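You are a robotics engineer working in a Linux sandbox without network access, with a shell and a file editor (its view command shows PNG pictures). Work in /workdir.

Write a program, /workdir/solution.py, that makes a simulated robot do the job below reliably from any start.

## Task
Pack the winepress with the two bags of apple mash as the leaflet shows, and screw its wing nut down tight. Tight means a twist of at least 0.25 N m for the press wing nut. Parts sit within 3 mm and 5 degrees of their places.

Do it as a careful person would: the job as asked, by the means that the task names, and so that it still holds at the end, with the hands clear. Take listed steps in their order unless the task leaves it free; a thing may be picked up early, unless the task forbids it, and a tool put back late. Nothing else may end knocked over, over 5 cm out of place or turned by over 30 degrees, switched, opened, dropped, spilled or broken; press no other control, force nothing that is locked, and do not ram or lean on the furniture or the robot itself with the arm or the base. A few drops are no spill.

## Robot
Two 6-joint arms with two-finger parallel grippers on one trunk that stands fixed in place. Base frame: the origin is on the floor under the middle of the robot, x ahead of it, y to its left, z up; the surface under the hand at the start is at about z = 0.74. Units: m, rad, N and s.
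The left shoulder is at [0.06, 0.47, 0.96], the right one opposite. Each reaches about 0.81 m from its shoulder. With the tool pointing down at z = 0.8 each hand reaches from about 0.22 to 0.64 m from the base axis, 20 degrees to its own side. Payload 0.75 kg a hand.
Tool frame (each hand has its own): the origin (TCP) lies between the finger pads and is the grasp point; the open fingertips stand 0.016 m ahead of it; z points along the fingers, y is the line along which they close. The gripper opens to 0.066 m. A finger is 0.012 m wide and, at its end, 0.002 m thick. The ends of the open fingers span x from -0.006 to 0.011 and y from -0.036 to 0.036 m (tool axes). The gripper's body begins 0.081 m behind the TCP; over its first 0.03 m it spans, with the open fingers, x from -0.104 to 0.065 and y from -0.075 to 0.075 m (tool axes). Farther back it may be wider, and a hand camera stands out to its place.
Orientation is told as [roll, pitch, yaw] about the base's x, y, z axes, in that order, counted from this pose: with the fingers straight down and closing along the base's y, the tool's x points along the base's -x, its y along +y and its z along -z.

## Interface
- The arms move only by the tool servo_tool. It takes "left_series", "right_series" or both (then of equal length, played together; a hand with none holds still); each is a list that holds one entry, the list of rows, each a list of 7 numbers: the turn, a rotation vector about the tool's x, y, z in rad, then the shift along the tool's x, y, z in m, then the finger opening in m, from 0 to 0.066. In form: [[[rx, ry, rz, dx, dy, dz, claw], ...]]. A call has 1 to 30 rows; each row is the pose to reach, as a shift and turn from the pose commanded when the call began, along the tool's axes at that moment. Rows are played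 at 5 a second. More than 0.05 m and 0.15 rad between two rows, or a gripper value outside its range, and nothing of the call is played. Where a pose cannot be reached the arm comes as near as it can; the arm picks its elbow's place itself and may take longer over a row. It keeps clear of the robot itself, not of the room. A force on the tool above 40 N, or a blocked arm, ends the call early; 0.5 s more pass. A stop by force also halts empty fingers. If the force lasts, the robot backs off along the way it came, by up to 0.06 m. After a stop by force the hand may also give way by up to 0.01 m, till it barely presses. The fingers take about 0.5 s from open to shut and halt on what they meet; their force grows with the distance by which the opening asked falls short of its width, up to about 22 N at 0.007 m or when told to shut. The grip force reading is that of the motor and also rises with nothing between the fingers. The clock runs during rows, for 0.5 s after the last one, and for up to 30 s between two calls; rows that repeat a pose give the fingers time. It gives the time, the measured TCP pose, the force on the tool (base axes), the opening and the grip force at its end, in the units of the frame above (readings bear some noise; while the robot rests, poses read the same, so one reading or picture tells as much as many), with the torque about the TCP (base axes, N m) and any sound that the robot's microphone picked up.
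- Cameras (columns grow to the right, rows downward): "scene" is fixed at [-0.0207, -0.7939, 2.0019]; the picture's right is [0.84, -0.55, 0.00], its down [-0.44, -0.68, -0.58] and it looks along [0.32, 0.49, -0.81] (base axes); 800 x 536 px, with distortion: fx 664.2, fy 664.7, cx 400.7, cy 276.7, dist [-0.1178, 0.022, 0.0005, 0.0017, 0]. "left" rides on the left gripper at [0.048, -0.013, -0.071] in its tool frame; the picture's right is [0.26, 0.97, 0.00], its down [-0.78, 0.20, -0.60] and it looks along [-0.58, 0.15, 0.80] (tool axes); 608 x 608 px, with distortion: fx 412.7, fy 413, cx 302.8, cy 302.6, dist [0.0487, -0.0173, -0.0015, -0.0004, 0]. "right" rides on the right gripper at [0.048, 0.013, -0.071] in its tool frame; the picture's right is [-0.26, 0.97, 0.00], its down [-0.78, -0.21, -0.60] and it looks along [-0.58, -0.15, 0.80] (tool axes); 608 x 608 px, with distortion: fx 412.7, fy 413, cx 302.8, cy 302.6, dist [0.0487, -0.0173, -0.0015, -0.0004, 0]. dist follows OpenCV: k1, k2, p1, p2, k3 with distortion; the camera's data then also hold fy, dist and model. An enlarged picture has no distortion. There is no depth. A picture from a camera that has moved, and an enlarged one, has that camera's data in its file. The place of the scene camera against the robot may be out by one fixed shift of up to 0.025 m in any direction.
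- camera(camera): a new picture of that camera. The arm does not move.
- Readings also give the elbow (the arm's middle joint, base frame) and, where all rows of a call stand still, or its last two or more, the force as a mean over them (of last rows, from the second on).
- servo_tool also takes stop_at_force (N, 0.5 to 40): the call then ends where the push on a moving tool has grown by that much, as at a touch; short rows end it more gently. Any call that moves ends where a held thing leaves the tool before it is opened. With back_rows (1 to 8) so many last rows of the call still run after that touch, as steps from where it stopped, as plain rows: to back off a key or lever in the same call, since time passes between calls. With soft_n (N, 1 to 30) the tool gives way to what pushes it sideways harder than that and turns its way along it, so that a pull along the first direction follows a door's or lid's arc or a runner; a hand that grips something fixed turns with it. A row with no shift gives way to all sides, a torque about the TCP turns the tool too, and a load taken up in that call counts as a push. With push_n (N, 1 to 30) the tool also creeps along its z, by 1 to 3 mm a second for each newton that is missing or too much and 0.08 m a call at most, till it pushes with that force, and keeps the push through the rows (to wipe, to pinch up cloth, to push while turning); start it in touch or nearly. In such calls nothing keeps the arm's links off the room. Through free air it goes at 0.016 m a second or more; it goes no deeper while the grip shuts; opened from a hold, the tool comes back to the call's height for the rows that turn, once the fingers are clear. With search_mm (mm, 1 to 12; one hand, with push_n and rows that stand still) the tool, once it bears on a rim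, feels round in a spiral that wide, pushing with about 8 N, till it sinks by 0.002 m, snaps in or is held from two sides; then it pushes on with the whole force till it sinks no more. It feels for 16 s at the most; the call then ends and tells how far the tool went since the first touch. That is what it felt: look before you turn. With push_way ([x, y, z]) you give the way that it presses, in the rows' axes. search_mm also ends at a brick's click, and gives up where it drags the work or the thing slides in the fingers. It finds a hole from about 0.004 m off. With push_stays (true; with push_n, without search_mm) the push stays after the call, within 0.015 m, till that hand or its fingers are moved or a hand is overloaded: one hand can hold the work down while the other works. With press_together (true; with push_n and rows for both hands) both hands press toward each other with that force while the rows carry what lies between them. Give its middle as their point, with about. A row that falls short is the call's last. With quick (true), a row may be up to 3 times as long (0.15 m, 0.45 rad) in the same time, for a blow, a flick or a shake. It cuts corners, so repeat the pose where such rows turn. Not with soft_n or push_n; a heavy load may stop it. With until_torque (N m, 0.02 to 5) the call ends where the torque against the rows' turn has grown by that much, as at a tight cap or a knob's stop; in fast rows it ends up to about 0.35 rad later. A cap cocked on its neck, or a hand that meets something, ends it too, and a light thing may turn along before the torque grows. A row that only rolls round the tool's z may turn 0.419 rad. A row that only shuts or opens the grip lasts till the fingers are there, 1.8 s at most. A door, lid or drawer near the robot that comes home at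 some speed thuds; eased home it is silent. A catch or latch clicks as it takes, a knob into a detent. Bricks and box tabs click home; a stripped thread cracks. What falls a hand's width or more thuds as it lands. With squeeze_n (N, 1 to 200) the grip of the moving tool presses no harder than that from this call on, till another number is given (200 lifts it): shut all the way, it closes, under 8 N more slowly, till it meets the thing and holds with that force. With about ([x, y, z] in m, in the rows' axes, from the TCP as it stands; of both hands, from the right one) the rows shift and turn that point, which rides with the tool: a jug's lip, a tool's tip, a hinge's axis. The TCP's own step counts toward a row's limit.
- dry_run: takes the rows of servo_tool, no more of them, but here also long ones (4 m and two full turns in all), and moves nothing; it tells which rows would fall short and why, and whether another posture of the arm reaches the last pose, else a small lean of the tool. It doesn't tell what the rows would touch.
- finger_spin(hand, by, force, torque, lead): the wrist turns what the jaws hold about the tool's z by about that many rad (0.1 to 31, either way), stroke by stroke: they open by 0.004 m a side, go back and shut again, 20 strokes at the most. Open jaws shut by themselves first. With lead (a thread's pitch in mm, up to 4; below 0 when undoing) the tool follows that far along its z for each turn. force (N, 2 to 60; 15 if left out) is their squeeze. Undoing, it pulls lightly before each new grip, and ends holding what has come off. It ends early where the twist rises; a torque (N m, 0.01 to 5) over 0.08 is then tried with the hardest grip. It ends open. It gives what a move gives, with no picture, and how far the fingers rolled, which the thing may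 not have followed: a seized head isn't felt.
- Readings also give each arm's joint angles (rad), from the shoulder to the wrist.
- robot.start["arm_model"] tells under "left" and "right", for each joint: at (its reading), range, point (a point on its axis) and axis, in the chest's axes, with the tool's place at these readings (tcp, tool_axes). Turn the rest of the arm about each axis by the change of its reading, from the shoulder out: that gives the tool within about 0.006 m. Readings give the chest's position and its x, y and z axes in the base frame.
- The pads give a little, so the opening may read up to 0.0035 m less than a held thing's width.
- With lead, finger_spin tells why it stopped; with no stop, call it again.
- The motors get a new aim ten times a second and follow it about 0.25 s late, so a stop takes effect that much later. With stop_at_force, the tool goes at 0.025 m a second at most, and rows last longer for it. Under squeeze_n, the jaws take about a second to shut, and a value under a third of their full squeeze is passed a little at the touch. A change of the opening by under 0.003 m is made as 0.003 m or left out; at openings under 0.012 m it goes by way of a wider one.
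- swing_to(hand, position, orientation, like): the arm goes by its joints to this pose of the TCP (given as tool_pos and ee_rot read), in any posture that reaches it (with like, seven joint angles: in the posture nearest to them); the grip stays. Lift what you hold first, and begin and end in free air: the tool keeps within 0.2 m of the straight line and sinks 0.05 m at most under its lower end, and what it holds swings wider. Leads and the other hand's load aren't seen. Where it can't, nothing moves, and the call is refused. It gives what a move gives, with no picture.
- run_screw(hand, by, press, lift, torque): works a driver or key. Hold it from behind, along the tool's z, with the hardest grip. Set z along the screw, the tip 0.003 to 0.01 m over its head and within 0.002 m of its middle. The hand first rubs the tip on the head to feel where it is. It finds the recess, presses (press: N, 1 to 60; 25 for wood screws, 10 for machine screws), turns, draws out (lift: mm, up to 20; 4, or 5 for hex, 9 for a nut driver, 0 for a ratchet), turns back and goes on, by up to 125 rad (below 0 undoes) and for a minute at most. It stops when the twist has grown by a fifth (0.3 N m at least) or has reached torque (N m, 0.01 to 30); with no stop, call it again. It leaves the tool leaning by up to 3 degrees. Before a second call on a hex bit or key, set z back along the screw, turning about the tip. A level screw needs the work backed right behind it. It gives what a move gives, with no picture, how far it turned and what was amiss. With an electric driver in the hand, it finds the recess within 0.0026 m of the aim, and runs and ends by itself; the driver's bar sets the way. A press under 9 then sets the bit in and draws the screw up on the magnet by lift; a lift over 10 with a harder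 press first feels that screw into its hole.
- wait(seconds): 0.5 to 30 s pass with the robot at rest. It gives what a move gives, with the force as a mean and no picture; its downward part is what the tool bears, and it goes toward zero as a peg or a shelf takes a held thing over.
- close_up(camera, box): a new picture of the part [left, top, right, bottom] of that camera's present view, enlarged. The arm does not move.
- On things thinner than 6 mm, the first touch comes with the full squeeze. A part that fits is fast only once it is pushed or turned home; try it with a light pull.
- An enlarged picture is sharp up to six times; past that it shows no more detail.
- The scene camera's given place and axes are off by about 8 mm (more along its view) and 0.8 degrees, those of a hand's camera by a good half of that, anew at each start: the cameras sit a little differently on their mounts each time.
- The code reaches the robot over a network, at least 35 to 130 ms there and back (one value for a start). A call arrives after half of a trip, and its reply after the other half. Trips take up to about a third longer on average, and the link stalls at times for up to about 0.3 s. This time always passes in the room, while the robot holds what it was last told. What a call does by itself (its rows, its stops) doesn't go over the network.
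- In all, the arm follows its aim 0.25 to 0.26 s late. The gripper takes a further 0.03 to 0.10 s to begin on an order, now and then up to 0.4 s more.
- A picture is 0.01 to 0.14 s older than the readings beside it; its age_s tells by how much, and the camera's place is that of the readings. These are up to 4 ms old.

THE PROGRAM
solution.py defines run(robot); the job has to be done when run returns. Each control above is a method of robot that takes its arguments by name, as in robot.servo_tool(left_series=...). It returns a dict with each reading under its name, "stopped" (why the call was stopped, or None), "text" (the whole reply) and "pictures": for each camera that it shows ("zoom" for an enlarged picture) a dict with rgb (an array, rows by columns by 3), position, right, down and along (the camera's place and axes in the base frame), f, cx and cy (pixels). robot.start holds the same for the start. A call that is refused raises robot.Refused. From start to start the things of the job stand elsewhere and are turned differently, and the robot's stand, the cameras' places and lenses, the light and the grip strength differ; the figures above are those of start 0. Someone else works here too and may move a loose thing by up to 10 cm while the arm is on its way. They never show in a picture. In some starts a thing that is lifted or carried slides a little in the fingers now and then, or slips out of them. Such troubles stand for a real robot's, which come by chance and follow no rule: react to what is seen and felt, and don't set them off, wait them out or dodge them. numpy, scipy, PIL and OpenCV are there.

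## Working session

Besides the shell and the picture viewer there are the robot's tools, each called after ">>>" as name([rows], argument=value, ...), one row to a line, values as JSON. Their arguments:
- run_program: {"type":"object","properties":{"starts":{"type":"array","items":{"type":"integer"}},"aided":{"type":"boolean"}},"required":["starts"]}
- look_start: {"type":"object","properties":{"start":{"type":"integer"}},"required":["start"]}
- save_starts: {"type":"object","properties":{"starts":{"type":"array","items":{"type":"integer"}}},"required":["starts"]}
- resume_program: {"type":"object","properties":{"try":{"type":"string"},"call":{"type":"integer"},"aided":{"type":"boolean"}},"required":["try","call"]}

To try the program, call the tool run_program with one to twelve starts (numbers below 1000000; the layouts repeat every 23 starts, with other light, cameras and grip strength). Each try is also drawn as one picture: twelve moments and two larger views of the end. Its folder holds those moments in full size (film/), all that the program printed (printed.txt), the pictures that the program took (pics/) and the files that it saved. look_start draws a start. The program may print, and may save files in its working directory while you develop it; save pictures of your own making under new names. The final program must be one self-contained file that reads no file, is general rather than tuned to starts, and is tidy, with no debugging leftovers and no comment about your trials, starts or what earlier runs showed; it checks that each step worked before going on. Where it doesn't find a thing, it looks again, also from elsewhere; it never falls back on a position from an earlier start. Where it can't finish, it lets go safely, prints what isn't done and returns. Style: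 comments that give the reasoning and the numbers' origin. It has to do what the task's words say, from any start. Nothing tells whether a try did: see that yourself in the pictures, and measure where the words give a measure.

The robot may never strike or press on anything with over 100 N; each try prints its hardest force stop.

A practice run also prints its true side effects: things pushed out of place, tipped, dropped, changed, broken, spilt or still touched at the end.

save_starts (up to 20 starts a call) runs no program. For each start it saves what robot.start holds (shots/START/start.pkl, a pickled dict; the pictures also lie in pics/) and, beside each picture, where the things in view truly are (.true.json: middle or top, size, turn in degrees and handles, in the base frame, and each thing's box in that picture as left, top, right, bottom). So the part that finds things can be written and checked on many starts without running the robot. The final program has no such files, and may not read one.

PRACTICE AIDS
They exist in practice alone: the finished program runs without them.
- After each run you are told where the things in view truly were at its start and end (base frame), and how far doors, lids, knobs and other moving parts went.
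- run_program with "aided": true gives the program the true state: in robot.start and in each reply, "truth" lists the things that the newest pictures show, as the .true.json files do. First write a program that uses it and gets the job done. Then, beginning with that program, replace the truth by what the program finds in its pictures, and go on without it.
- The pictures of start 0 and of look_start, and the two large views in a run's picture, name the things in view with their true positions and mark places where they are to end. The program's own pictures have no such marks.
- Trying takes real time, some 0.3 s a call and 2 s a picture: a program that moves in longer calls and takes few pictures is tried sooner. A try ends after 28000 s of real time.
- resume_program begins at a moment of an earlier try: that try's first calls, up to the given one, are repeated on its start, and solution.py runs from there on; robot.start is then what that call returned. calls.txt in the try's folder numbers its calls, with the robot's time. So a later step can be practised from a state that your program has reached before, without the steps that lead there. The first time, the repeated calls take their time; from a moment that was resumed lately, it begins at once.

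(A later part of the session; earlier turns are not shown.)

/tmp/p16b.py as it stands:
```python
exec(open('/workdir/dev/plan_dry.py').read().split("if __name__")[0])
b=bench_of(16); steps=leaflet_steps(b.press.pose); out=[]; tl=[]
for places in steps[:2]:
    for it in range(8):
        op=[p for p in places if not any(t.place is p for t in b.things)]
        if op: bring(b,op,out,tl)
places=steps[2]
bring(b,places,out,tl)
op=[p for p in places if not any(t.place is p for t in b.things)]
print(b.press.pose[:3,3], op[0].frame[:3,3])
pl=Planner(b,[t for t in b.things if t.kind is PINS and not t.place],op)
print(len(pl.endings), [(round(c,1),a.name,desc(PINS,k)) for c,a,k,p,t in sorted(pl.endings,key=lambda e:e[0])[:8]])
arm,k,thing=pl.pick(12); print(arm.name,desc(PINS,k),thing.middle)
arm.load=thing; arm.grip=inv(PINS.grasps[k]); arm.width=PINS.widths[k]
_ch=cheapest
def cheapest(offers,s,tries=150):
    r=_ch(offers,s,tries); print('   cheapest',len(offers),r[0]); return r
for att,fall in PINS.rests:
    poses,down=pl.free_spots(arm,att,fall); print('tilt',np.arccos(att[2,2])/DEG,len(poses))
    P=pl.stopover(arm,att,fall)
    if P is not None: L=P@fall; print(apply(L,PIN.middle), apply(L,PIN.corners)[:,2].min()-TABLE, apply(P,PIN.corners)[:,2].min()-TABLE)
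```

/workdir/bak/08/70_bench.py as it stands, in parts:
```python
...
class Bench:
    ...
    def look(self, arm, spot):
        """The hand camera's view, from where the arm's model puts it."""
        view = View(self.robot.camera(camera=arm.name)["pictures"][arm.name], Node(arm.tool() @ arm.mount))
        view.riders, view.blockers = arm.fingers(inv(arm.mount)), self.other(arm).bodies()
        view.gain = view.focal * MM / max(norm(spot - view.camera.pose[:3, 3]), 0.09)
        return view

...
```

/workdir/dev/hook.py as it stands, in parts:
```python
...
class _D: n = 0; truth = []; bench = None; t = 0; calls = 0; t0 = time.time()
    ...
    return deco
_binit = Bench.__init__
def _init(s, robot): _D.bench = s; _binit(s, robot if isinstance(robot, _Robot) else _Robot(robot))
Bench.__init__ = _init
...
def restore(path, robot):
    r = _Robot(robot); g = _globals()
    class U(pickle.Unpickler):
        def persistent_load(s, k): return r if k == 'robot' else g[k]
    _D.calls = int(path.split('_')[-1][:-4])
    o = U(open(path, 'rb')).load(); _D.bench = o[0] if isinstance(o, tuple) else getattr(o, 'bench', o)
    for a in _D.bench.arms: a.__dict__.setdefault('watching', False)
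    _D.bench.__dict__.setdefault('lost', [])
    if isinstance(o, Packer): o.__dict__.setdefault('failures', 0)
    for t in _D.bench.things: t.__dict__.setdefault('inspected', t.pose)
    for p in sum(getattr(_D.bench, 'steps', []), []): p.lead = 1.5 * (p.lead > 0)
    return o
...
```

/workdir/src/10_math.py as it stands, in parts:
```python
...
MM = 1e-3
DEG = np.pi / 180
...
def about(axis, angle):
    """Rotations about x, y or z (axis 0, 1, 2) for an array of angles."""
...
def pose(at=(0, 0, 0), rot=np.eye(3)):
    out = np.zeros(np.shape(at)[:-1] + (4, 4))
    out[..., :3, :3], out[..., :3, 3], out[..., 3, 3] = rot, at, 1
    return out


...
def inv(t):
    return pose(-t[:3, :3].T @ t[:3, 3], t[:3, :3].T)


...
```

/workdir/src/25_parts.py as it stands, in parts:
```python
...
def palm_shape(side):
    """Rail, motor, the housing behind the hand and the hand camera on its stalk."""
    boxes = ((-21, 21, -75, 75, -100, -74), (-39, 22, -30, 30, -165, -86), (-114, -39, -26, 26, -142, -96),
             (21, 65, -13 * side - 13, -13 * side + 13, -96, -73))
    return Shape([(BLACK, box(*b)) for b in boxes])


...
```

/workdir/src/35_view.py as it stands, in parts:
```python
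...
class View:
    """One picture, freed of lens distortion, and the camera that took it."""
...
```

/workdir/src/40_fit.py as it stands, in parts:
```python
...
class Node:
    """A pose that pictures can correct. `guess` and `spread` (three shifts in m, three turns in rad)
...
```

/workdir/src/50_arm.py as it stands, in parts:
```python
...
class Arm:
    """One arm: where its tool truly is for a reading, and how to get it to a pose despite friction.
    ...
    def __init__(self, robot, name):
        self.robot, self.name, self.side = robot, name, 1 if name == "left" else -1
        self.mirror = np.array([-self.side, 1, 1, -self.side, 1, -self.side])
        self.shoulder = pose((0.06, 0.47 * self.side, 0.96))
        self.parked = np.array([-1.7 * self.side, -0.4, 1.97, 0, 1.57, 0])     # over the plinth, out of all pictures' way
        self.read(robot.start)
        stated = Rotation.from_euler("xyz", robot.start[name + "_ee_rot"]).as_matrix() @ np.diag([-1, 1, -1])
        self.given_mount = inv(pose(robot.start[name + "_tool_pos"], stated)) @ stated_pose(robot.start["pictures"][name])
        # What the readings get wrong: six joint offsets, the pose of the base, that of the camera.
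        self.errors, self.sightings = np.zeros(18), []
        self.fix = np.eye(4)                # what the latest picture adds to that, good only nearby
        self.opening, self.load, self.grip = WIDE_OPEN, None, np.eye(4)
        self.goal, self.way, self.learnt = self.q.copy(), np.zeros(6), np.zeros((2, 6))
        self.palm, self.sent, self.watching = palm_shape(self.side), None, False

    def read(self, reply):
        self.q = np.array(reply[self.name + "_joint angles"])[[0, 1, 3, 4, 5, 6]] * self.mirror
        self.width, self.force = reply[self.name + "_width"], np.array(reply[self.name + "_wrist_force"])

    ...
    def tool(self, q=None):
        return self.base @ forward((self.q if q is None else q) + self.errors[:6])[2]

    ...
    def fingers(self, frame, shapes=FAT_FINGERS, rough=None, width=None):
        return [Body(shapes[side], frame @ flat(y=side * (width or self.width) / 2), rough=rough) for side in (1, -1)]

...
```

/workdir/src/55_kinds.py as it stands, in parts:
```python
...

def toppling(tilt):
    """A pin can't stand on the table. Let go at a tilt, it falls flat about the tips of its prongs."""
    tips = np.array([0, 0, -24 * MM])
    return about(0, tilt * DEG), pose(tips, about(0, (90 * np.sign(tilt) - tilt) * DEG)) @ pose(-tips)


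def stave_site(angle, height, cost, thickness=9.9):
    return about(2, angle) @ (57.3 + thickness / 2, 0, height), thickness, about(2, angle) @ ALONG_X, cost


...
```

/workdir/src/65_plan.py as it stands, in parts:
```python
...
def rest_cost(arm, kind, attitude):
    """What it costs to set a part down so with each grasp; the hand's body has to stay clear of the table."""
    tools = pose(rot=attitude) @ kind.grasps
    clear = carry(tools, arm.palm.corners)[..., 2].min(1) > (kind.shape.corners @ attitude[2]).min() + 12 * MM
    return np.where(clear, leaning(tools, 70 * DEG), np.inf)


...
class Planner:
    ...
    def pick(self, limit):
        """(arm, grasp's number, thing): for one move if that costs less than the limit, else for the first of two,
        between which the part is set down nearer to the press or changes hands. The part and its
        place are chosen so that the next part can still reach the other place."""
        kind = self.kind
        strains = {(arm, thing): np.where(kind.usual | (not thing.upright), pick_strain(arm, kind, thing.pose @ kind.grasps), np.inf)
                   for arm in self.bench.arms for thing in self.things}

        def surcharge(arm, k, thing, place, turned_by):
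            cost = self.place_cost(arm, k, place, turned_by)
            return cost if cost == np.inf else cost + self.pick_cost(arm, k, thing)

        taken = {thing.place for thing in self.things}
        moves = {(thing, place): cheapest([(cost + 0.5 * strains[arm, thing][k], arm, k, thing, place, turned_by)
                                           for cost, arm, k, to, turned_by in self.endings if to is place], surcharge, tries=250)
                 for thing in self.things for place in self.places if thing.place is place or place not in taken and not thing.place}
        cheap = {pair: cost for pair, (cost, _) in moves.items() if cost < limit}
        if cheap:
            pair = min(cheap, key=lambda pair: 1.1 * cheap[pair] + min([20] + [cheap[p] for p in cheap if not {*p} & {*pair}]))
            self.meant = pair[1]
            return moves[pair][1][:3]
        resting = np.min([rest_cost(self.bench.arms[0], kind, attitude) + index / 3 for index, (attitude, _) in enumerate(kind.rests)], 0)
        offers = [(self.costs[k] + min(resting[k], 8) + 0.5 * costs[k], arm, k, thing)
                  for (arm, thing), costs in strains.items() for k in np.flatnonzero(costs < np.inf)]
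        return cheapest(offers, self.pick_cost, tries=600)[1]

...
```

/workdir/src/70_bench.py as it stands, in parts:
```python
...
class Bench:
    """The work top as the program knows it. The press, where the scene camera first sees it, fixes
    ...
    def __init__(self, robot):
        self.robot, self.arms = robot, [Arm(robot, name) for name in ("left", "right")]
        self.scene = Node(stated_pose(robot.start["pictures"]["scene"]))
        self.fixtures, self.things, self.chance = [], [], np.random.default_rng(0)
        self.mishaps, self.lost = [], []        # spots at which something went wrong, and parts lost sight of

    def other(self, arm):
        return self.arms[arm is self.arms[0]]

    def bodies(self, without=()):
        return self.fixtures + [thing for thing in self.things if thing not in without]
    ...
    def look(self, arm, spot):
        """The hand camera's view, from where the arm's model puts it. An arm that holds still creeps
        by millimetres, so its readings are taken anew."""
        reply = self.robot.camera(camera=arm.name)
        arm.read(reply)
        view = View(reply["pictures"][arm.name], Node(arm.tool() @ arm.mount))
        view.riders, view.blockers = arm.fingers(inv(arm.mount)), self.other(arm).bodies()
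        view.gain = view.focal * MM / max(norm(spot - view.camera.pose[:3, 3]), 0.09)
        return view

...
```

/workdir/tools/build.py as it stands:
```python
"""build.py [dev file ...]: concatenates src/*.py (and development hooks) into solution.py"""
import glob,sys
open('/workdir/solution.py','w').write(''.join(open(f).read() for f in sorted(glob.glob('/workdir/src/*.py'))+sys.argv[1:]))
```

```bash
cd /workdir; cat src/10_math.py src/45_search.py
```

```text
from functools import lru_cache

import cv2
import numpy as np
from scipy import ndimage
from scipy.optimize import least_squares
from scipy.sparse.csgraph import dijkstra
from scipy.spatial import ConvexHull
from scipy.spatial.transform import Rotation

MM = 1e-3
DEG = np.pi / 180
TABLE = 0.74                        # height of the work top, from the task sheet
UP = np.array([0.0, 0.0, 1.0])


# ---------------------------------------------------------------- poses (4 x 4 matrices)

def turn(vector):
    return cv2.Rodrigues(np.asarray(vector, float))[0]


def turn_of(rot):
    return Rotation.from_matrix(rot).as_rotvec()


def about(axis, angle):
    """Rotations about x, y or z (axis 0, 1, 2) for an array of angles."""
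    out, i, j = np.zeros(np.shape(angle) + (3, 3)), (axis + 1) % 3, (axis + 2) % 3
    out[..., axis, axis] = 1
    out[..., i, i] = out[..., j, j] = np.cos(angle)
    out[..., j, i], out[..., i, j] = np.sin(angle), -np.sin(angle)
    return out


def pose(at=(0, 0, 0), rot=np.eye(3)):
    out = np.zeros(np.shape(at)[:-1] + (4, 4))
    out[..., :3, :3], out[..., :3, 3], out[..., 3, 3] = rot, at, 1
    return out


def flat(x=0.0, y=0.0, z=0.0, yaw=0.0):
    return pose((x, y, z), about(2, yaw))


def inv(t):
    return pose(-t[:3, :3].T @ t[:3, 3], t[:3, :3].T)


def apply(t, points):
    return np.asarray(points) @ t[:3, :3].T + t[:3, 3]


def step(six):
    """The pose for a shift (first three numbers) and a rotation vector (last three)."""
    return pose(six[:3], turn(six[3:]))


def step_of(t):
    return np.r_[t[:3, 3], turn_of(t[:3, :3])]


def shifted(t, by):
    return pose(t[..., :3, 3] + by, t[..., :3, :3])


def yaw_of(t):
    return np.arctan2(t[1, 0] - t[0, 1], t[0, 0] + t[1, 1])


def wrap(angle, period=2 * np.pi):
    return (angle + period / 2) % period - period / 2


def norm(v):
    return np.linalg.norm(v, axis=-1)


def unit(v):
    return v / np.maximum(norm(v), 1e-12)[..., None]


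def square(axes):
    """The rotation nearest to three rounded axes."""
    u, _, v = np.linalg.svd(np.array(axes, float).T)
    return u @ v


# ---------------------------------------------------------------- finding things anew

class Evidence:
    """What one view says for and against a thing of each colour standing within `area`
    (x0, x1, y0, y1). What the robot hides, or a known body accounts for, says nothing."""

    def __init__(self, view, known, area):
        self.view, self.top, self.area = view, area, area + np.array([0.02, -0.05, 0.05, -0.05])
        origin = view.camera.pose[:3, 3]
        away = min(norm(view.on_level(view.centre, TABLE) - origin), 2 * (origin[2] - TABLE))
        self.stride = max(int(round(2 * MM * view.focal / away)), 1)
        self.cell = self.stride * away / view.focal
        self.like = np.dstack([shrunk(layer, self.stride) for layer in np.dsplit(colour_chances(view.rgb), 2)]) @ ALIKE
        self.account_for(known)

    def account_for(self, known):
        view, size = self.view, self.like.shape[:2]
        rays = view.rays(cell_middles(size, self.stride).reshape(-1, 2))
        depth, body, _, colour, _ = (x.reshape(*size, -1) for x in trace(known + view.hiders, view.camera.pose[:3, 3], rays))
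        self.rays, self.depth = rays, np.where(body >= len(known), 0, depth).ravel()
        plain = np.where(colour == PAPER, 1 - self.like[..., GREEN, None], np.take_along_axis(self.like, colour, 2))
        plain = np.where(body >= len(known), 1, np.minimum(1.3 * plain, 1) * (body >= 0))[..., 0]
        self.open = 1 - ndimage.maximum_filter(plain, 3).astype(np.float32)
        ends = (view.camera.pose[:3, 3] + rays.reshape(*size, 3) * depth)[..., :2]
        self.on_top = ((ends > self.top[::2]) & (ends < self.top[1::2])).all(-1)

    def matches(self, shape, period=2 * np.pi, tries=20):
        """The best few (score, pose) for a shape that stands upright on the table."""
        view, area, colours = self.view, self.area, np.unique(shape.colour)
        coarse = max(int(round(shape.radius / 30 / self.cell)), 1)
        stride, radius = coarse * self.stride, shape.radius / (coarse * self.cell)
        # Inside the outline the right colour counts 1, the bare table -1 and any other thing -0.4;
        # just outside it the table counts 1 and the thing's main colour -1.
        green, own = self.like[..., GREEN], self.like[..., shape.colour[0]]
        layers = [1.4 * self.like[..., c] - 0.6 * green - 0.4 for c in colours] + [green - own]
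        layers = shrunk(np.dstack(layers) * self.open[..., None], coarse)
        spots = view.on_level(cell_middles(layers.shape[:2], stride), TABLE + shape.middle[2])
        within = ((spots[..., :2] > area[::2]) & (spots[..., :2] < area[1::2])).all(-1)
        crowd = cv2.GaussianBlur(shrunk(self.like[..., colours].max(-1) * self.open, coarse) * within, (0, 0), 0.25 * radius)
        peaks = (crowd == ndimage.maximum_filter(crowd, int(0.6 * radius) | 1)) & (crowd > 0.1) & within
        found = []
        for spot in spots[peaks][np.argsort(-crowd[peaks])[:tries]]:
            yaws = np.arange(0, period, 15 * DEG)
            for reach in (0.7 * radius, 0.15 * radius):
                options = [self.slide(shape, pose(spot, about(2, yaw)) @ pose(-shape.middle), layers, stride, int(reach) + 1)
                           + (yaw,) for yaw in yaws]
                score, spot, yaw = max(options, key=lambda option: option[0])
                yaws = yaw + np.linspace(-10, 10, 5) * DEG
            if ((spot[:2] > area[::2]) & (spot[:2] < area[1::2])).all():
                found.append((score, pose(spot, about(2, yaw)) @ pose(-shape.middle)))
        return sorted(found, key=lambda match: -match[0])

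    def slide(self, shape, at, layers, stride, reach):
        """Draw the shape at a pose and slide the drawing over the picture: best score and place."""
        view, centre = self.view, apply(at, shape.middle)
        outline = view.project(apply(at, shape.corners)) / stride
        low, high = np.floor(outline.min(0)).astype(int) - 3, np.ceil(outline.max(0)).astype(int) + 3
        if (high - low).max() > 200:
            return -1.0, centre
        grid = cell_middles((high - low)[::-1], stride) + low * stride
        depth, piece, _ = shape.cast(apply(inv(at), view.camera.pose[:3, 3]), view.rays(grid.reshape(-1, 2)) @ at[:3, :3])
        labels = np.where(depth < np.inf, shape.colour[piece], -1).reshape(grid.shape[:2])
        inside = labels >= 0
        rim = ndimage.binary_dilation(inside, iterations=3) & ~inside
        drawing = np.dstack([0.6 * (labels == c) / max(inside.sum(), 1) for c in np.unique(shape.colour)]
                            + [0.4 * rim / max(rim.sum(), 1)])
        window = cv2.warpAffine(layers, np.c_[np.eye(2), reach - low], tuple(map(int, high - low + 2 * reach)),
                                flags=cv2.INTER_NEAREST)
        _, score, _, best = cv2.minMaxLoc(cv2.matchTemplate(window, drawing.astype(np.float32), cv2.TM_CCORR))
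        return score, view.on_level(view.project(centre) + (np.array(best) - reach) * stride, centre[2])

    def stray(self, shape):
        """Per cell: how much it has of the shape's colours, and how much of that nothing known
        accounts for. Beyond the table there may be any colour."""
        own = self.like[..., np.unique(shape.colour)].max(-1)
        return own, own * self.open * self.on_top

    def leads(self, shape):
        """Spots on the table where the most of a shape's colours is unaccounted for."""
        spots = self.view.on_level(cell_middles(self.open.shape, self.stride), TABLE + shape.half.min())
        within = ((spots[..., :2] > self.area[::2] - (0.015, 0)) & (spots[..., :2] < self.area[1::2])).all(-1)
        radius = shape.radius / self.cell
        crowd = cv2.GaussianBlur(self.stray(shape)[1] * within, (0, 0), 0.4 * radius)
        peaks = (crowd == ndimage.maximum_filter(crowd, int(2 * radius) | 1)) & (crowd > 0.08)
        return list(spots[peaks][np.argsort(-crowd[peaks])[:3]])

    def cover(self, shape, points):
        """For clouds [pose, point, xyz] of a shape: the area that each covers of its stray colours,
        less what it covers of other colours."""
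        view, (own, stray) = self.view, self.stray(shape)
        coarse = max(int(round(shape.radius / 9 / self.cell)), 1)
        gain = shrunk(stray - (1 - own), coarse)
        seen = (points - view.camera.pose[:3, 3].astype(np.float32)) @ view.camera.pose[:3, :3].astype(np.float32)
        u, v = np.moveaxis(view.flatten(seen) / (self.stride * coarse), -1, 0)
        shown = (u >= 0) & (u < gain.shape[1]) & (v >= 0) & (v < gain.shape[0])
        u, v = u * shown, v * shown
        shown &= norm(seen) < self.depth[(v * coarse).astype(int) * own.shape[1] + (u * coarse).astype(int)] + 3 * MM
        cells = np.sort(np.where(shown, v.astype(int) * gain.shape[1] + u.astype(int), -1), 1)
        return (gain.ravel()[cells] * (np.diff(cells, prepend=-1) > 0)).sum(1) * (coarse * self.cell) ** 2


@lru_cache
def hull_faces(shape):
    """The faces that a shape can lie on: their outward normals, distances from its middle and shares of the area."""
    hull = ConvexHull(shape.corners - shape.middle)
    first, face = np.unique(hull.equations.round(4) + 0.0, axis=0, return_index=True, return_inverse=True)[1:]
    sizes = np.bincount(face.ravel(), norm(np.cross(*np.diff(hull.points[hull.simplices], axis=1).swapaxes(0, 1))))
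    return hull.equations[first, :3], -hull.equations[first, 3], sizes / sizes.sum()


def tipping(down):
    """The least rotations that make these directions point down."""
    return Rotation.from_quat(np.concatenate([np.cross(down, -UP) + (1e-9, 0, 0), 1 - down[..., 2:]], -1))


def settled(shape, at):
    """A pose that is nearly that of lying on the table, made exactly so."""
    normals, heights, shares = hull_faces(shape)
    face = (np.log(shares) + 50 * normals @ -at[2, :3]).argmax()
    if normals[face] @ -at[2, :3] < np.cos(20 * DEG) or apply(at, shape.corners)[:, 2].min() > TABLE + 12 * MM:
        return at
    rot = tipping(at[:3, :3] @ normals[face]).as_matrix() @ at[:3, :3]
    return pose((*apply(at, shape.middle)[:2], TABLE + heights[face]), rot) @ pose(-shape.middle)


def tumbled(shape, evidences, spot, chance):
    """Poses near a spot, in any attitude, at which a shape covers its stray colours in all the views.
    Thousands are tried at random, most of them lying on a face of the shape's hull, and the best
    are improved by ever smaller random steps."""
    cloud, (normals, depths, shares), seeds = shape.cloud(shape.radius / 9) - shape.middle, hull_faces(shape), []
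    faces = chance.choice(len(shares), (len(evidences), 3000), p=shares)
    for evidence, heights in zip(evidences, depths[faces]):
        origin, rays = evidence.view.camera.pose[:3, 3], evidence.rays
        near = norm(origin + rays * evidence.depth[:, None] - spot) < 0.17
        odds = evidence.stray(shape)[1].ravel().astype(float) ** 3 * near + 1e-9
        cells = chance.choice(len(rays), len(heights), p=odds / odds.sum())
        seeds.append(origin + rays[cells] * (evidence.depth[cells] - heights / np.maximum(-rays[cells, 2], 0.3))[:, None])
    middles = np.vstack(seeds) + chance.normal(0, 0.2 * shape.radius, (faces.size, 3)) * (1, 1, 0)
    level = tipping(unit(normals[faces.ravel()] + chance.normal(0, 0.6, middles.shape) * (chance.random((faces.size, 1)) < 0.3)))

    def rated(middles, rots):
        points = carry(pose(middles, rots.as_matrix()), cloud)
        sunk = np.maximum(TABLE - points[..., 2].min(1), 0)[:, None] * UP
        return sum(e.cover(shape, points + sunk[:, None].astype(np.float32)) for e in evidences), middles + sunk, rots

    scores, middles, rots = rated(middles, Rotation.from_rotvec(chance.uniform(0, 2 * np.pi, (len(middles), 1)) * UP) * level)
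    best = np.argsort(-scores)[:40]
    for size in np.geomspace(0.5, 0.06, 16):
        parents = np.repeat(best, 24)
        steps = chance.normal(0, size, (len(parents), 6)) * chance.random((len(parents), 1))
        steps[::24] = 0
        scores, middles, rots = rated(middles[parents] + 0.4 * shape.radius * steps[:, :3], Rotation.from_rotvec(steps[:, 3:]) * rots[parents])
        best = scores.reshape(-1, 24).argmax(1) + np.arange(0, len(parents), 24)
    best, found = best[np.argsort(-scores[best])], []
    for at in pose(middles[best], rots[best].as_matrix()) @ pose(-shape.middle):
        if all(offset(shape, at, other) > 0.4 * shape.radius for other in found):
            found.append(at)
    return found[:8]


def shrunk(image, stride):
    rows, columns = (n // stride for n in image.shape[:2])
    return cv2.resize(image[:rows * stride, :columns * stride], (columns, rows), interpolation=cv2.INTER_AREA)


def cell_middles(size, stride):
    return (np.dstack(np.indices(size)[::-1]) + 0.5) * stride - 0.5


def table_area(view):
    """The rectangle (x0, x1, y0, y1) that the green top covers."""
    green = ndimage.binary_opening(shrunk(colour_chances(view.rgb)[..., GREEN], 4) > 0.7, iterations=3)
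    patches, _ = ndimage.label(green)
    sizes = np.bincount(patches.ravel())
    spots = view.on_level(cell_middles(green.shape, 4)[green & (sizes[patches] > 0.03 * green.sum())], TABLE)
    return np.percentile(spots[:, :2], (0.1, 99.9), axis=0).T.ravel()
```

```bash
cd /workdir; python3 - <<'E'
import sys; sys.path.insert(0,'/workdir/tools'); from ed import *
cut('55','def toppling(tilt):','def stave_site','''def toppling(tilt):
    """A pin can't stand on the table. Let go at a tilt, it falls flat about the tips of its prongs."""
    tips, rise = np.array([0, 0, -24 * MM]), np.sign(tilt) * (3.7 - 2.2 * abs(np.sin(tilt * DEG))) * (abs(tilt) < 90) * MM
    return about(0, tilt * DEG), pose(tips, about(0, (90 * np.sign(tilt) - tilt) * DEG)) @ pose((0, rise, 0) - tips)


''')
sub('65','rest_cost(self.bench.arms[0], kind, attitude) + index / 3 for','rest_cost(self.bench.arms[0], kind, attitude) + index // 2 * 2 for')
E
grep -n "def toppling" -A8 src/55_kinds.py; python3 /tmp/p16b.py | tail -22; python3 dev/plan_dry.py 16
```

```text
44:def toppling(tilt):
45-    """A pin can't stand on the table. Let go at a tilt, it falls flat about the tips of its prongs."""
46-    tips, rise = np.array([0, 0, -24 * MM]), np.sign(tilt) * (3.7 - 2.2 * abs(np.sin(tilt * DEG))) * (abs(tilt) < 90) * MM
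47-    return about(0, tilt * DEG), pose(tips, about(0, (90 * np.sign(tilt) - tilt) * DEG)) @ pose((0, rise, 0) - tips)
48-
49-
50-def stave_site(angle, height, cost, thickness=9.9):
51-    return about(2, angle) @ (57.3 + thickness / 2, 0, height), thickness, about(2, angle) @ ALONG_X, cost
52-
[ 0.5  -0.    0.74] [0.5  0.08 0.89]
114 [(np.float64(0.3), 'left', 'site[ 0.  0. 13.] z[-0.47  0.   -0.88] x[-0.9  0.   0.5]'), (np.float64(0.3), 'left', 'site[ 0.  0. 13.] z[ 0.47  0.   -0.88] x[0.9 0.  0.5]'), (np.float64(0.4), 'left', 'site[ 0.  0. 13.] z[-0.34  0.   -0.94] x[-0.9  0.   0.3]'), (np.float64(0.4), 'left', 'site[ 0.  0. 13.] z[ 0.34  0.   -0.94] x[0.9 0.  0.3]'), (np.float64(0.4), 'left', 'site[ 0.  0. 13.] z[-0.47  0.   -0.88] x[ 0.9  0.  -0.5]'), (np.float64(0.4), 'left', 'site[ 0.  0. 13.] z[ 0.47  0.   -0.88] x[-0.9  0.  -0.5]'), (np.float64(0.5), 'left', 'site[ 0.  0. 13.] z[-0.34  0.   -0.94] x[ 0.9  0.  -0.3]'), (np.float64(0.5), 'left', 'site[ 0.  0. 13.] z[ 0.34  0.   -0.94] x[-0.9  0.  -0.3]')]
right site[ 0.  0. 12.] z[ 0.    0.79 -0.62] x[-0.  -0.6 -0.8] [ 0.38 -0.18  0.77]
tilt 90.0 0
   cheapest 0 inf
   cheapest 0 inf
tilt 90.0 973
   cheapest 388 6.29236259626324
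[0.31 0.15 0.75] 0.007106371898268571 0.007106371898268571
tilt 59.99999999999999 0
   cheapest 0 inf
   cheapest 0 inf
tilt 59.99999999999999 1066
   cheapest 294 inf
   cheapest 153 0.6851353860947281
[ 0.48 -0.15  0.74] 0.0 0.0
tilt 25.000000000000004 580
   cheapest 290 inf
   cheapest 83 inf
tilt 25.000000000000004 1215
   cheapest 597 15.319660344630401
[0.36 0.08 0.74] 0.0 0.0
16 22s bag l44; bag l20 FERRY; bag l28; bas r28; bas l36; pin r20; pin r52 FERRY90; pin l30; boa l28; boa l44; blo r28; blo r52; blo r28; blo r52; win r36; crank r40
tilt, extra height, mean height, edge, legs, time*10; percentiles 0 10 50 75 90 100 [[  2.   5.   7.  19.  62.  90.]
 [  0.   0.  13.  33.  67. 123.]
 [ 67.  83. 105. 123. 149. 159.]
 [  7.  39. 120. 161. 226. 261.]
 [  2.   2.   3.   4.   5.   5.]
 [  5.   6.   9.  11.  15.  25.]]
```

```bash
cd /workdir; python3 tools/build.py dev/hook.py; cp -r src bak/09
```

```text
(no output)
```

>>> run_program(starts=[106,107,108,109,110,111], aided=true)

```text
start 106: the program ran to its end; ended at 20 s after 11 calls; force stops 0; side effects: none; picture: runs/025_start106/film.png
truly, at the start (base frame, m): apple mash bag middle [0.589, 0.121, 0.774], turned -91.0 degrees; basket half middle [0.665, 0.259, 0.785], turned 90.0 degrees; locking pin middle [0.329, -0.192, 0.768], turned -95.0 degrees; press board middle [0.409, 0.34, 0.755], turned 15.0 degrees; press block middle [0.364, -0.452, 0.751], turned 128.0 degrees; press block middle [0.553, -0.384, 0.751], turned -25.0 degrees; apple mash bag middle [0.325, 0.161, 0.774], turned 133.0 degrees; basket half middle [0.593, -0.135, 0.785], turned -97.0 degrees; locking pin middle [0.324, -0.244, 0.768], turned -95.0 degrees; press board middle [0.471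, 0.182, 0.755], turned -20.0 degrees; press block middle [0.295, -0.016, 0.751], turned 145.0 degrees; press block middle [0.537, -0.462, 0.751], turned -152.0 degrees; press wing nut middle [0.452, -0.264, 0.757], turned 121.0 degrees; pin holder middle [0.327, -0.218, 0.755], turned -95.0 degrees
truly, at the end (base frame, m): apple mash bag middle [0.589, 0.121, 0.774], turned -91.0 degrees; basket half middle [0.665, 0.259, 0.785], turned 90.0 degrees; locking pin middle [0.329, -0.192, 0.768], turned -95.0 degrees; press board middle [0.409, 0.34, 0.755], turned 15.0 degrees; press block middle [0.364, -0.452, 0.751], turned 128.0 degrees; press block middle [0.553, -0.384, 0.751], turned -25.0 degrees; apple mash bag middle [0.325, 0.161, 0.774], turned 133.0 degrees; basket half middle [0.593, -0.135, 0.785], turned -97.0 degrees; locking pin middle [0.324, -0.244, 0.768], turned -95.0 degrees; press board middle [0.471, 0.182, 0.755], turned -20.0 degrees; press block middle [0.295, -0.016, 0.751], turned 145.0 degrees; press block middle [0.537, -0.462, 0.751], turned -152.0 degrees; press wing nut middle [0.452, -0.264, 0.757], turned 121.0 degrees; pin holder middle [0.327, -0.218, 0.755], turned -95.0 degrees

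start 107: the program ran to its end; ended at 20 s after 11 calls; force stops 0; side effects: none; picture: runs/025_start107/film.png
truly, at the start (base frame, m): apple mash bag middle [0.329, -0.179, 0.774], turned 167.0 degrees; basket half middle [0.667, 0.208, 0.785], turned 173.0 degrees; locking pin middle [0.37, -0.257, 0.768], turned -94.0 degrees; press board middle [0.323, 0.157, 0.755], turned 116.0 degrees; press block middle [0.288, -0.359, 0.751], turned 111.0 degrees; press block middle [0.635, -0.453, 0.751], turned -32.0 degrees; apple mash bag middle [0.46, 0.094, 0.774], turned -111.0 degrees; basket half middle [0.593, -0.058, 0.785], turned 110.0 degrees; locking pin middle [0.366, -0.309, 0.768], turned -94.0 degrees; press board middle [0.507, 0.218, 0.755], turned 3.0 degrees; press block middle [0.39, -0.476, 0.751], turned 89.0 degrees; press block middle [0.549, -0.56, 0.751], turned 93.0 degrees; press wing nut middle [0.477, -0.239, 0.757], turned -96.0 degrees; pin holder middle [0.368, -0.283, 0.755], turned -94.0 degrees
truly, at the end (base frame, m): apple mash bag middle [0.329, -0.179, 0.774], turned 167.0 degrees; basket half middle [0.667, 0.208, 0.785], turned 173.0 degrees; locking pin middle [0.37, -0.257, 0.768], turned -94.0 degrees; press board middle [0.323, 0.157, 0.755], turned 116.0 degrees; press block middle [0.288, -0.359, 0.751], turned 111.0 degrees; press block middle [0.635, -0.453, 0.751], turned -32.0 degrees; apple mash bag middle [0.46, 0.094, 0.774], turned -111.0 degrees; basket half middle [0.593, -0.058, 0.785], turned 110.0 degrees; locking pin middle [0.366, -0.309, 0.768], turned -94.0 degrees; press board middle [0.507, 0.218, 0.755], turned 3.0 degrees; press block middle [0.39, -0.476,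 0.751], turned 89.0 degrees; press block middle [0.549, -0.56, 0.751], turned 93.0 degrees; press wing nut middle [0.477, -0.239, 0.757], turned -96.0 degrees

start 108: the program ran to its end; ended at 21 s after 11 calls; force stops 0; side effects: none; picture: runs/025_start108/film.png
truly, at the start (base frame, m): apple mash bag middle [0.33, 0.026, 0.774], turned -97.0 degrees; basket half middle [0.501, 0.198, 0.785], turned -68.0 degrees; locking pin middle [0.386, -0.129, 0.768], turned -95.0 degrees; press board middle [0.37, 0.416, 0.755], turned -93.0 degrees; press block middle [0.354, -0.359, 0.751], turned 111.0 degrees; press block middle [0.422, -0.454, 0.751], turned -23.0 degrees; apple mash bag middle [0.656, 0.339, 0.774], turned 21.0 degrees; basket half middle [0.612, -0.152, 0.785], turned 23.0 degrees; locking pin middle [0.382, -0.181, 0.768], turned -95.0 degrees; press board middle [0.349, 0.267, 0.755], turned 60.0 degrees; press block middle [0.432, -0.342, 0.751], turned -90.0 degrees; press block middle [0.599, -0.378, 0.751], turned 177.0 degrees; press wing nut middle [0.532, -0.286, 0.757], turned -16.0 degrees; pin holder middle [0.384, -0.155, 0.755], turned -95.0 degrees
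truly, at the end (base frame, m): apple mash bag middle [0.33, 0.026, 0.774], turned -97.0 degrees; basket half middle [0.501, 0.198, 0.785], turned -68.0 degrees; locking pin middle [0.386, -0.129, 0.768], turned -95.0 degrees; press board middle [0.37, 0.416, 0.755], turned -93.0 degrees; press block middle [0.354, -0.359, 0.751], turned 111.0 degrees; press block middle [0.422, -0.454, 0.751], turned -23.0 degrees; apple mash bag middle [0.656, 0.339, 0.774], turned 21.0 degrees; basket half middle [0.612, -0.152, 0.785], turned 23.0 degrees; locking pin middle [0.382, -0.181, 0.768], turned -95.0 degrees; press board middle [0.349, 0.267, 0.755], turned 60.0 degrees; press block middle [0.432, -0.342, 0.751], turned -90.0 degrees; press block middle [0.599, -0.378, 0.751], turned 177.0 degrees; press wing nut middle [0.532, -0.286, 0.757], turned -16.0 degrees

start 109: the program ran to its end; ended at 21 s after 11 calls; force stops 0; side effects: none; picture: runs/025_start109/film.png
truly, at the start (base frame, m): apple mash bag middle [0.341, 0.254, 0.774], turned 141.0 degrees; basket half middle [0.585, 0.056, 0.785], turned 48.0 degrees; locking pin middle [0.391, -0.302, 0.768], turned -103.0 degrees; press board middle [0.668, 0.24, 0.755], turned 101.0 degrees; press block middle [0.359, -0.458, 0.751], turned -15.0 degrees; press block middle [0.684, -0.214, 0.751], turned 114.0 degrees; apple mash bag middle [0.36, -0.022, 0.774], turned -173.0 degrees; basket half middle [0.665, -0.416, 0.785], turned 168.0 degrees; locking pin middle [0.38, -0.352, 0.768], turned -103.0 degrees; press board middle [0.549, 0.213, 0.755], turned 45.0 degrees; press block middle [0.365, -0.174, 0.751], turned -90.0 degrees; press block middle [0.504, -0.422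, 0.751], turned 3.0 degrees; press wing nut middle [0.538, -0.228, 0.757], turned 156.0 degrees; pin holder middle [0.385, -0.327, 0.755], turned -103.0 degrees
truly, at the end (base frame, m): apple mash bag middle [0.341, 0.254, 0.774], turned 141.0 degrees; basket half middle [0.585, 0.056, 0.785], turned 48.0 degrees; locking pin middle [0.391, -0.302, 0.768], turned -103.0 degrees; press board middle [0.668, 0.24, 0.755], turned 101.0 degrees; press block middle [0.359, -0.458, 0.751], turned -15.0 degrees; press block middle [0.684, -0.214, 0.751], turned 114.0 degrees; apple mash bag middle [0.36, -0.022, 0.774], turned -173.0 degrees; basket half middle [0.665, -0.416, 0.785], turned 168.0 degrees; locking pin middle [0.38, -0.352, 0.768], turned -103.0 degrees; press board middle [0.549, 0.213, 0.755], turned 45.0 degrees; press block middle [0.365, -0.174, 0.751], turned -90.0 degrees; press block middle [0.504, -0.422, 0.751], turned 3.0 degrees; press wing nut middle [0.538, -0.228, 0.757], turned 156.0 degrees

start 110: the program ran to its end; ended at 19 s after 11 calls; force stops 0; side effects: none; picture: runs/025_start110/film.png
truly, at the start (base frame, m): apple mash bag middle [0.425, 0.236, 0.774], turned -97.0 degrees; basket half middle [0.553, 0.048, 0.785], turned -169.0 degrees; locking pin middle [0.298, -0.246, 0.768], turned -94.0 degrees; press board middle [0.304, 0.235, 0.755], turned 115.0 degrees; press block middle [0.33, -0.028, 0.751], turned 169.0 degrees; press block middle [0.392, -0.357, 0.751], turned -4.0 degrees; apple mash bag middle [0.403, 0.102, 0.774], turned -98.0 degrees; basket half middle [0.58, -0.231, 0.785], turned 103.0 degrees; locking pin middle [0.294, -0.298, 0.768], turned -94.0 degrees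; press board middle [0.46, 0.354, 0.755], turned -160.0 degrees; press block middle [0.363, -0.465, 0.751], turned -107.0 degrees; press block middle [0.591, -0.468, 0.751], turned -114.0 degrees; press wing nut middle [0.441, -0.246, 0.757], turned -117.0 degrees; pin holder middle [0.296, -0.272, 0.755], turned -94.0 degrees
truly, at the end (base frame, m): apple mash bag middle [0.425, 0.236, 0.774], turned -97.0 degrees; basket half middle [0.553, 0.048, 0.785], turned -169.0 degrees; locking pin middle [0.298, -0.246, 0.768], turned -94.0 degrees; press board middle [0.304, 0.235, 0.755], turned 115.0 degrees; press block middle [0.33, -0.028, 0.751], turned 169.0 degrees; press block middle [0.392, -0.357, 0.751], turned -4.0 degrees; apple mash bag middle [0.403, 0.102, 0.774], turned -98.0 degrees; basket half middle [0.58, -0.231, 0.785], turned 103.0 degrees; locking pin middle [0.294, -0.298, 0.768], turned -94.0 degrees; press board middle [0.46, 0.354, 0.755], turned -160.0 degrees; press block middle [0.363, -0.465, 0.751], turned -107.0 degrees; press block middle [0.591, -0.468, 0.751], turned -114.0 degrees; press wing nut middle [0.441, -0.246, 0.757], turned -117.0 degrees; pin holder middle [0.296, -0.272, 0.755], turned -94.0 degrees

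start 111: the program ran to its end; ended at 20 s after 11 calls; force stops 0; side effects: none; picture: runs/025_start111/film.png
truly, at the start (base frame, m): apple mash bag middle [0.381, 0.112, 0.774], turned -47.0 degrees; basket half middle [0.721, 0.167, 0.785], turned 55.0 degrees; locking pin middle [0.375, -0.296, 0.768], turned -102.0 degrees; press board middle [0.352, 0.247, 0.755], turned -24.0 degrees; press block middle [0.362, -0.476, 0.751], turned 115.0 degrees; press block middle [0.648, -0.165, 0.751], turned 159.0 degrees; apple mash bag middle [0.507, 0.097, 0.774], turned -22.0 degrees; basket half middle [0.654, -0.35, 0.785], turned 109.0 degrees; locking pin middle [0.364, -0.347, 0.768], turned -102.0 degrees; press board middle [0.529, 0.298, 0.755], turned -161.0 degrees; press block middle [0.489, -0.508, 0.751], turned 80.0 degrees; press block middle [0.646, -0.514, 0.751], turned 59.0 degrees; press wing nut middle [0.486, -0.269, 0.757], turned 5.0 degrees; pin holder middle [0.369, -0.321, 0.755], turned -102.0 degrees
truly, at the end (base frame, m): apple mash bag middle [0.381, 0.112, 0.774], turned -47.0 degrees; basket half middle [0.721, 0.167, 0.785], turned 55.0 degrees; locking pin middle [0.375, -0.296, 0.768], turned -102.0 degrees; press board middle [0.352, 0.247, 0.755], turned -24.0 degrees; press block middle [0.362, -0.476, 0.751], turned 115.0 degrees; press block middle [0.648, -0.165, 0.751], turned 159.0 degrees; apple mash bag middle [0.507, 0.097, 0.774], turned -22.0 degrees; basket half middle [0.654, -0.35, 0.785], turned 109.0 degrees; locking pin middle [0.364, -0.347, 0.768], turned -102.0 degrees; press board middle [0.529, 0.298, 0.755], turned -161.0 degrees; press block middle [0.489,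 -0.508, 0.751], turned 80.0 degrees; press block middle [0.646, -0.514, 0.751], turned 59.0 degrees; press wing nut middle [0.486, -0.269, 0.757], turned 5.0 degrees
```

```bash
cd /workdir; tail -20 runs/025_start106/log.txt; cat runs/025_start106/calls.txt | cut -c1-200
```

```text
    bench.set_up()
    ~~~~~~~~~~~~^^
  File "solution.py", line 2534, in wrapped
    r = orig(*a, **k); f(r, *a, **k); return r
  File "solution.py", line 1858, in set_up
    self.see_fingers(arm)
    ~~~~~~~~~~~~~~~~^^^^^
  File "solution.py", line 1902, in see_fingers
    view = self.look(arm, arm.tool()[:3, 3])
  File "solution.py", line 2534, in wrapped
    r = orig(*a, **k); f(r, *a, **k); return r
  File "solution.py", line 1605, in look
    arm.read(reply)
    ~~~~~~~~^^^^^^^
  File "solution.py", line 848, in read
    self.q = np.array(reply[self.name + "_joint angles"])[[0, 1, 3, 4, 5, 6]] * self.mirror
                      ~~~~~^^^^^^^^^^^^^^^^^^^^^^^^^^^^^
KeyError: 'left_joint angles'

[11 19] done real 19 cpu 8
1 0.8 s swing_to
2 5.1 s servo_tool
3 5.9 s swing_to
4 10.1 s servo_tool
5 10.2 s camera
6 10.3 s close_up
7 10.5 s close_up
8 10.6 s close_up
9 10.7 s close_up
10 19.4 s servo_tool
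11 19.5 s camera
```

```bash
cd /workdir; grep -l "joint angles" runs/*/printed.txt | head -5; grep -h -B12 -A12 "left_joint angles" $(grep -l "joint angles" runs/*/printed.txt | head -1) | cut -c1-220 | head -60; cat runs/025_start106/pics/*left.json | head -40
```

```text
runs/003_start2/printed.txt
/workdir/runs/003_start2 2 True
t: 1.4
left_tool_pos: [0.3002, 0.3494, 1.049]
left_ee_rot: [0.002, 0.003, 0.0]
left_wrist_force: [1.6, -2.0, 1.0]
left_torque: [0.07, 0.05, -0.01]
left_width: 0.066
left_grasp_force: 0.1
left_joint angles: [0.464, -0.295, 0.0, 1.918, 0.0, 1.522, 0.464]
left_elbow: [0.0329, 0.4839, 1.2642]
right_tool_pos: [0.2795, -0.0707, 1.0577]
right_ee_rot: [-0.012, 0.005, 0.005]
right_wrist_force: [0.2, -1.4, 0.5]
right_torque: [0.0, 0.01, 0.02]
right_width: 0.066
right_grasp_force: 0.2
right_joint angles: [1.068, 0.356, 0.0, 1.091, 0.0, 1.709, 1.063]
right_elbow: [0.1371, -0.3289, 1.2198]
left joints allow a turn about the tool's z of: [3.491, -2.443]
chest position: [0.0001, -0.0, 0.96]
chest axes: [[1.0, 0.0, 0.0], [0.0, 1.0, 0.0], [0.0, 0.0, 1.0]]
dict_keys(['stopped', 'text', 't', 'left_tool_pos', 'left_ee_rot', 'left_wrist_force', 'left_torque', 'left_width', 'left_grasp_force', 'left_joint angles', 'left_elbow', 'right_tool_pos', 'right_ee_rot', 'right_wrist_fo
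0.5583863258361816
taken dict_keys(['stopped', 'text', 'taken', 'pictures', 'cam', 'box', 'left_tool_pos', 'left_ee_rot', 'left_wrist_force', 'left_torque', 'left_width', 'left_grasp_force', 'left_joint angles', 'left_elbow', 'right_tool_p
Traceback (most recent call last):
  File "solution.py", line 47, in run
    show('left'); show('right')
    ~~~~^^^^^^^^
  File "solution.py", line 46, in show
    print(h,'cmd',np.round(pc*1000,1),'err',np.round((p-pc)*1000,1),np.round(np.degrees(vr(R@Rc.T)),2),b.last[h+'_wrist_force'],b.last['t'])
                                                                                                                                ~~~~~~^^^^^
KeyError: 't'
{"position": [0.2818, 0.2422, 1.1307], "right": [-0.2525, 0.9675, 0.0103], "down": [0.7825, 0.198, 0.5904], "along": [0.5692, 0.1572, -0.807], "f": 412.7, "cx": 302.8, "cy": 302.6, "fy": 413.0, "dist": [0.0487, -0.0173, -0.0015, -0.0004, 0], "model": "radial", "age_s": 0.03}{"position": [0.0221, 0.2826, 1.1294], "right": [0.9919, 0.1264, 0.0006], "down": [0.1012, -0.7965, 0.5961], "along": [0.0759, -0.5913, -0.8028], "f": 412.7, "cx": 302.8, "cy": 302.6, "fy": 413.0, "dist": [0.0487, -0.0173, -0.0015, -0.0004, 0], "model": "radial", "age_s": 0.039}
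```

```bash
cd /workdir; grep -h "dict_keys" runs/003_start2/printed.txt; grep -n "robot\.\(camera\|close_up\)" -r runs/003_start2/*.py 2>/dev/null | head; grep -n "\.read(" src/*.py dev/*.py
```

```text
dict_keys(['stopped', 'text', 't', 'left_tool_pos', 'left_ee_rot', 'left_wrist_force', 'left_torque', 'left_width', 'left_grasp_force', 'left_joint angles', 'left_elbow', 'right_tool_pos', 'right_ee_rot', 'right_wrist_force', 'right_torque', 'right_width', 'right_grasp_force', 'right_joint angles', 'right_elbow', "left joints allow a turn about the tool's z of", 'chest position', 'chest axes', 'pictures']) [] 0.41451287269592285
taken dict_keys(['stopped', 'text', 'taken', 'pictures', 'cam', 'box', 'left_tool_pos', 'left_ee_rot', 'left_wrist_force', 'left_torque', 'left_width', 'left_grasp_force', 'left_joint angles', 'left_elbow', 'right_tool_pos', 'right_ee_rot', 'right_wrist_force', 'right_torque', 'right_width', 'right_grasp_force', 'right_joint angles', 'right_elbow']) 0.6482765674591064
src/50_arm.py:76:        self.read(robot.start)
src/50_arm.py:160:            self.read(self.robot.swing_to(hand=self.name, position=self.sent[:3, 3].tolist(), orientation=angles.tolist(),
src/50_arm.py:174:            self.read(reply)
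src/70_bench.py:97:        arm.read(reply)
dev/ba.py:1:exec(open('/workdir/dev/off.py').read()); exec(open('/workdir/dev/shapes_p.py').read()); os.chdir('/workdir')
dev/cam_true.py:2:exec(open('/workdir/dev/off.py').read()); os.chdir('/workdir'); fit=_fit
dev/crankx.py:6:    o=restore(open('/workdir/dev/resume.txt').read().strip(),robot)
dev/env.py:4:    exec(compile(open(f).read(),f,'exec'))
dev/env.py:5:exec(compile(open('/workdir/dev/util.py').read(),'util.py','exec'))
dev/exam.py:1:exec(open('/workdir/dev/off.py').read())
dev/exam_all.py:2:exec(open('/workdir/dev/exam.py').read()); note=lambda *a:None
dev/exp_run.py:30:        if robot.start.get('t', 0) > 1: P = restore(open('/workdir/dev/resume.txt').read().strip(), robot)
dev/hist.py:2:exec(open('/workdir/dev/off.py').read())
dev/hook.py:6:exec(open('/workdir/dev/util.py').read())
dev/hook.py:152:_INJECT = float(open('/workdir/dev/inject.txt').read()) * (2300 <= _START < 4600); _luck = np.random.default_rng(_START + 1000); _dropped = set()
dev/hook.py:232:            P = _D.packer = restore(open('/workdir/dev/resume.txt').read().strip(), robot)
dev/off.py:5:for f in sorted(glob.glob('/workdir/src/*.py'))+['/workdir/dev/hook.py']: exec(compile(open(f).read(),f,'exec'))
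dev/plan_dry.py:1:exec(open('/workdir/dev/off.py').read()); os.chdir('/workdir'); note=lambda *a:None
dev/rel.py:2:exec(open('/workdir/dev/off.py').read())
dev/scene_test.py:1:exec(open('/workdir/dev/off.py').read()); fit=_fit; note=lambda *a:None
dev/slides.py:2:exec(open('/workdir/dev/off.py').read())
dev/survey_test.py:1:exec(open('/workdir/dev/env.py').read())
dev/top.py:1:exec(open('/workdir/dev/env.py').read())
```

```bash
cd /workdir; python3 - <<'E'
import sys; sys.path.insert(0,'/workdir/tools'); from ed import *
cut('70','''        """The hand camera's view, from where the arm's model puts it.''','''        view.riders, view.blockers = arm.fingers(inv(arm.mount))''','''        """The hand camera's view, from where the arm's model puts it."""
        view = View(self.robot.camera(camera=arm.name)["pictures"][arm.name], Node(arm.tool() @ arm.mount))
''')
sub('70','''        self.robot, self.arms = robot, [Arm(robot, name) for name in ("left", "right")]
''','''        self.robot, self.arms = robot, [Arm(robot, name) for name in ("left", "right")]
        for arm in self.arms:
            arm.twin = self.other(arm)
''')
sub('50','''            self.read(reply)
            self.sent = tools''','''            self.read(reply)
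            self.twin.read(reply)           # an arm that holds still creeps by millimetres
            self.sent = tools''')
sub('50','self.palm, self.sent, self.watching = palm_shape(self.side), None, False','self.palm, self.sent, self.twin, self.watching = palm_shape(self.side), None, None, False')
sub('dev/hook.py',"    for a in _D.bench.arms: a.__dict__.setdefault('watching', False)\n","    for a in _D.bench.arms: a.__dict__.setdefault('watching', False); a.twin = _D.bench.other(a)\n")
E
grep -n "\.other(" src/*.py | wc -l; grep -n "\.other(" src/*.py
```

```text
12
src/65_plan.py:191:        kind, taker, chance = self.kind, self.bench.other(giver), np.random.default_rng(0)
src/70_bench.py:26:            arm.twin = self.other(arm)
src/70_bench.py:38:        return Room(arm, self.bodies([*without, arm.load]) + ([] if alone else self.other(arm).bodies()), self.area)
src/70_bench.py:66:        watcher, shape, tools = self.other(arm), arm.load.shape, targets @ inv(arm.grip)
src/70_bench.py:98:        view.riders, view.blockers = arm.fingers(inv(arm.mount)), self.other(arm).bodies()
src/70_bench.py:123:        lookers, views = [arm] + [self.other(arm)] * self.other(arm).watching, []
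src/70_bench.py:248:        self.park(self.other(arm))
src/75_crank.py:66:        self.bench.park(self.bench.other(self.arm))
src/80_job.py:71:        self.bench.park(self.bench.other(arm))
src/80_job.py:77:        bench, taker = self.bench, self.bench.other(giver)
src/80_job.py:187:        bench.park(bench.other(arm))
src/80_job.py:236:            arm = self.bench.other(arm)
```

```bash
cd /workdir; python3 - <<'E'
import sys,re,glob; sys.path.insert(0,'/workdir/tools'); from ed import *
sub('70','''        for arm in self.arms:
            arm.twin = self.other(arm)
''','''        self.arms[0].twin, self.arms[1].twin = self.arms[::-1]
''')
sub('70','''    def other(self, arm):
        return self.arms[arm is self.arms[0]]

''','')
for f in glob.glob('src/*.py'):
    s=open(f).read(); t=re.sub(r'(?:self\.bench|self|bench)\.other\(([\w.]+)\)',r'\1.twin',s)
    if t!=s: open(f,'w').write(t)
sub('dev/hook.py',"_binit = Bench.__init__\n","Bench.other = lambda b, arm: b.arms[arm is b.arms[0]]\n_binit = Bench.__init__\n")
E
grep -n "twin" src/*.py | cut -c1-170; python3 tools/build.py dev/hook.py
```

```text
src/50_arm.py:84:        self.palm, self.sent, self.twin, self.watching = palm_shape(self.side), None, None, False
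src/50_arm.py:175:            self.twin.read(reply)           # an arm that holds still creeps by millimetres
src/65_plan.py:191:        kind, taker, chance = self.kind, giver.twin, np.random.default_rng(0)
src/70_bench.py:25:        self.arms[0].twin, self.arms[1].twin = self.arms[::-1]
src/70_bench.py:34:        return Room(arm, self.bodies([*without, arm.load]) + ([] if alone else arm.twin.bodies()), self.area)
src/70_bench.py:62:        watcher, shape, tools = arm.twin, arm.load.shape, targets @ inv(arm.grip)
src/70_bench.py:94:        view.riders, view.blockers = arm.fingers(inv(arm.mount)), arm.twin.bodies()
src/70_bench.py:119:        lookers, views = [arm] + [arm.twin] * arm.twin.watching, []
src/70_bench.py:244:        self.park(arm.twin)
src/75_crank.py:66:        self.bench.park(self.arm.twin)
src/80_job.py:71:        self.bench.park(arm.twin)
src/80_job.py:77:        bench, taker = self.bench, giver.twin
src/80_job.py:187:        bench.park(arm.twin)
src/80_job.py:236:            arm = arm.twin
```

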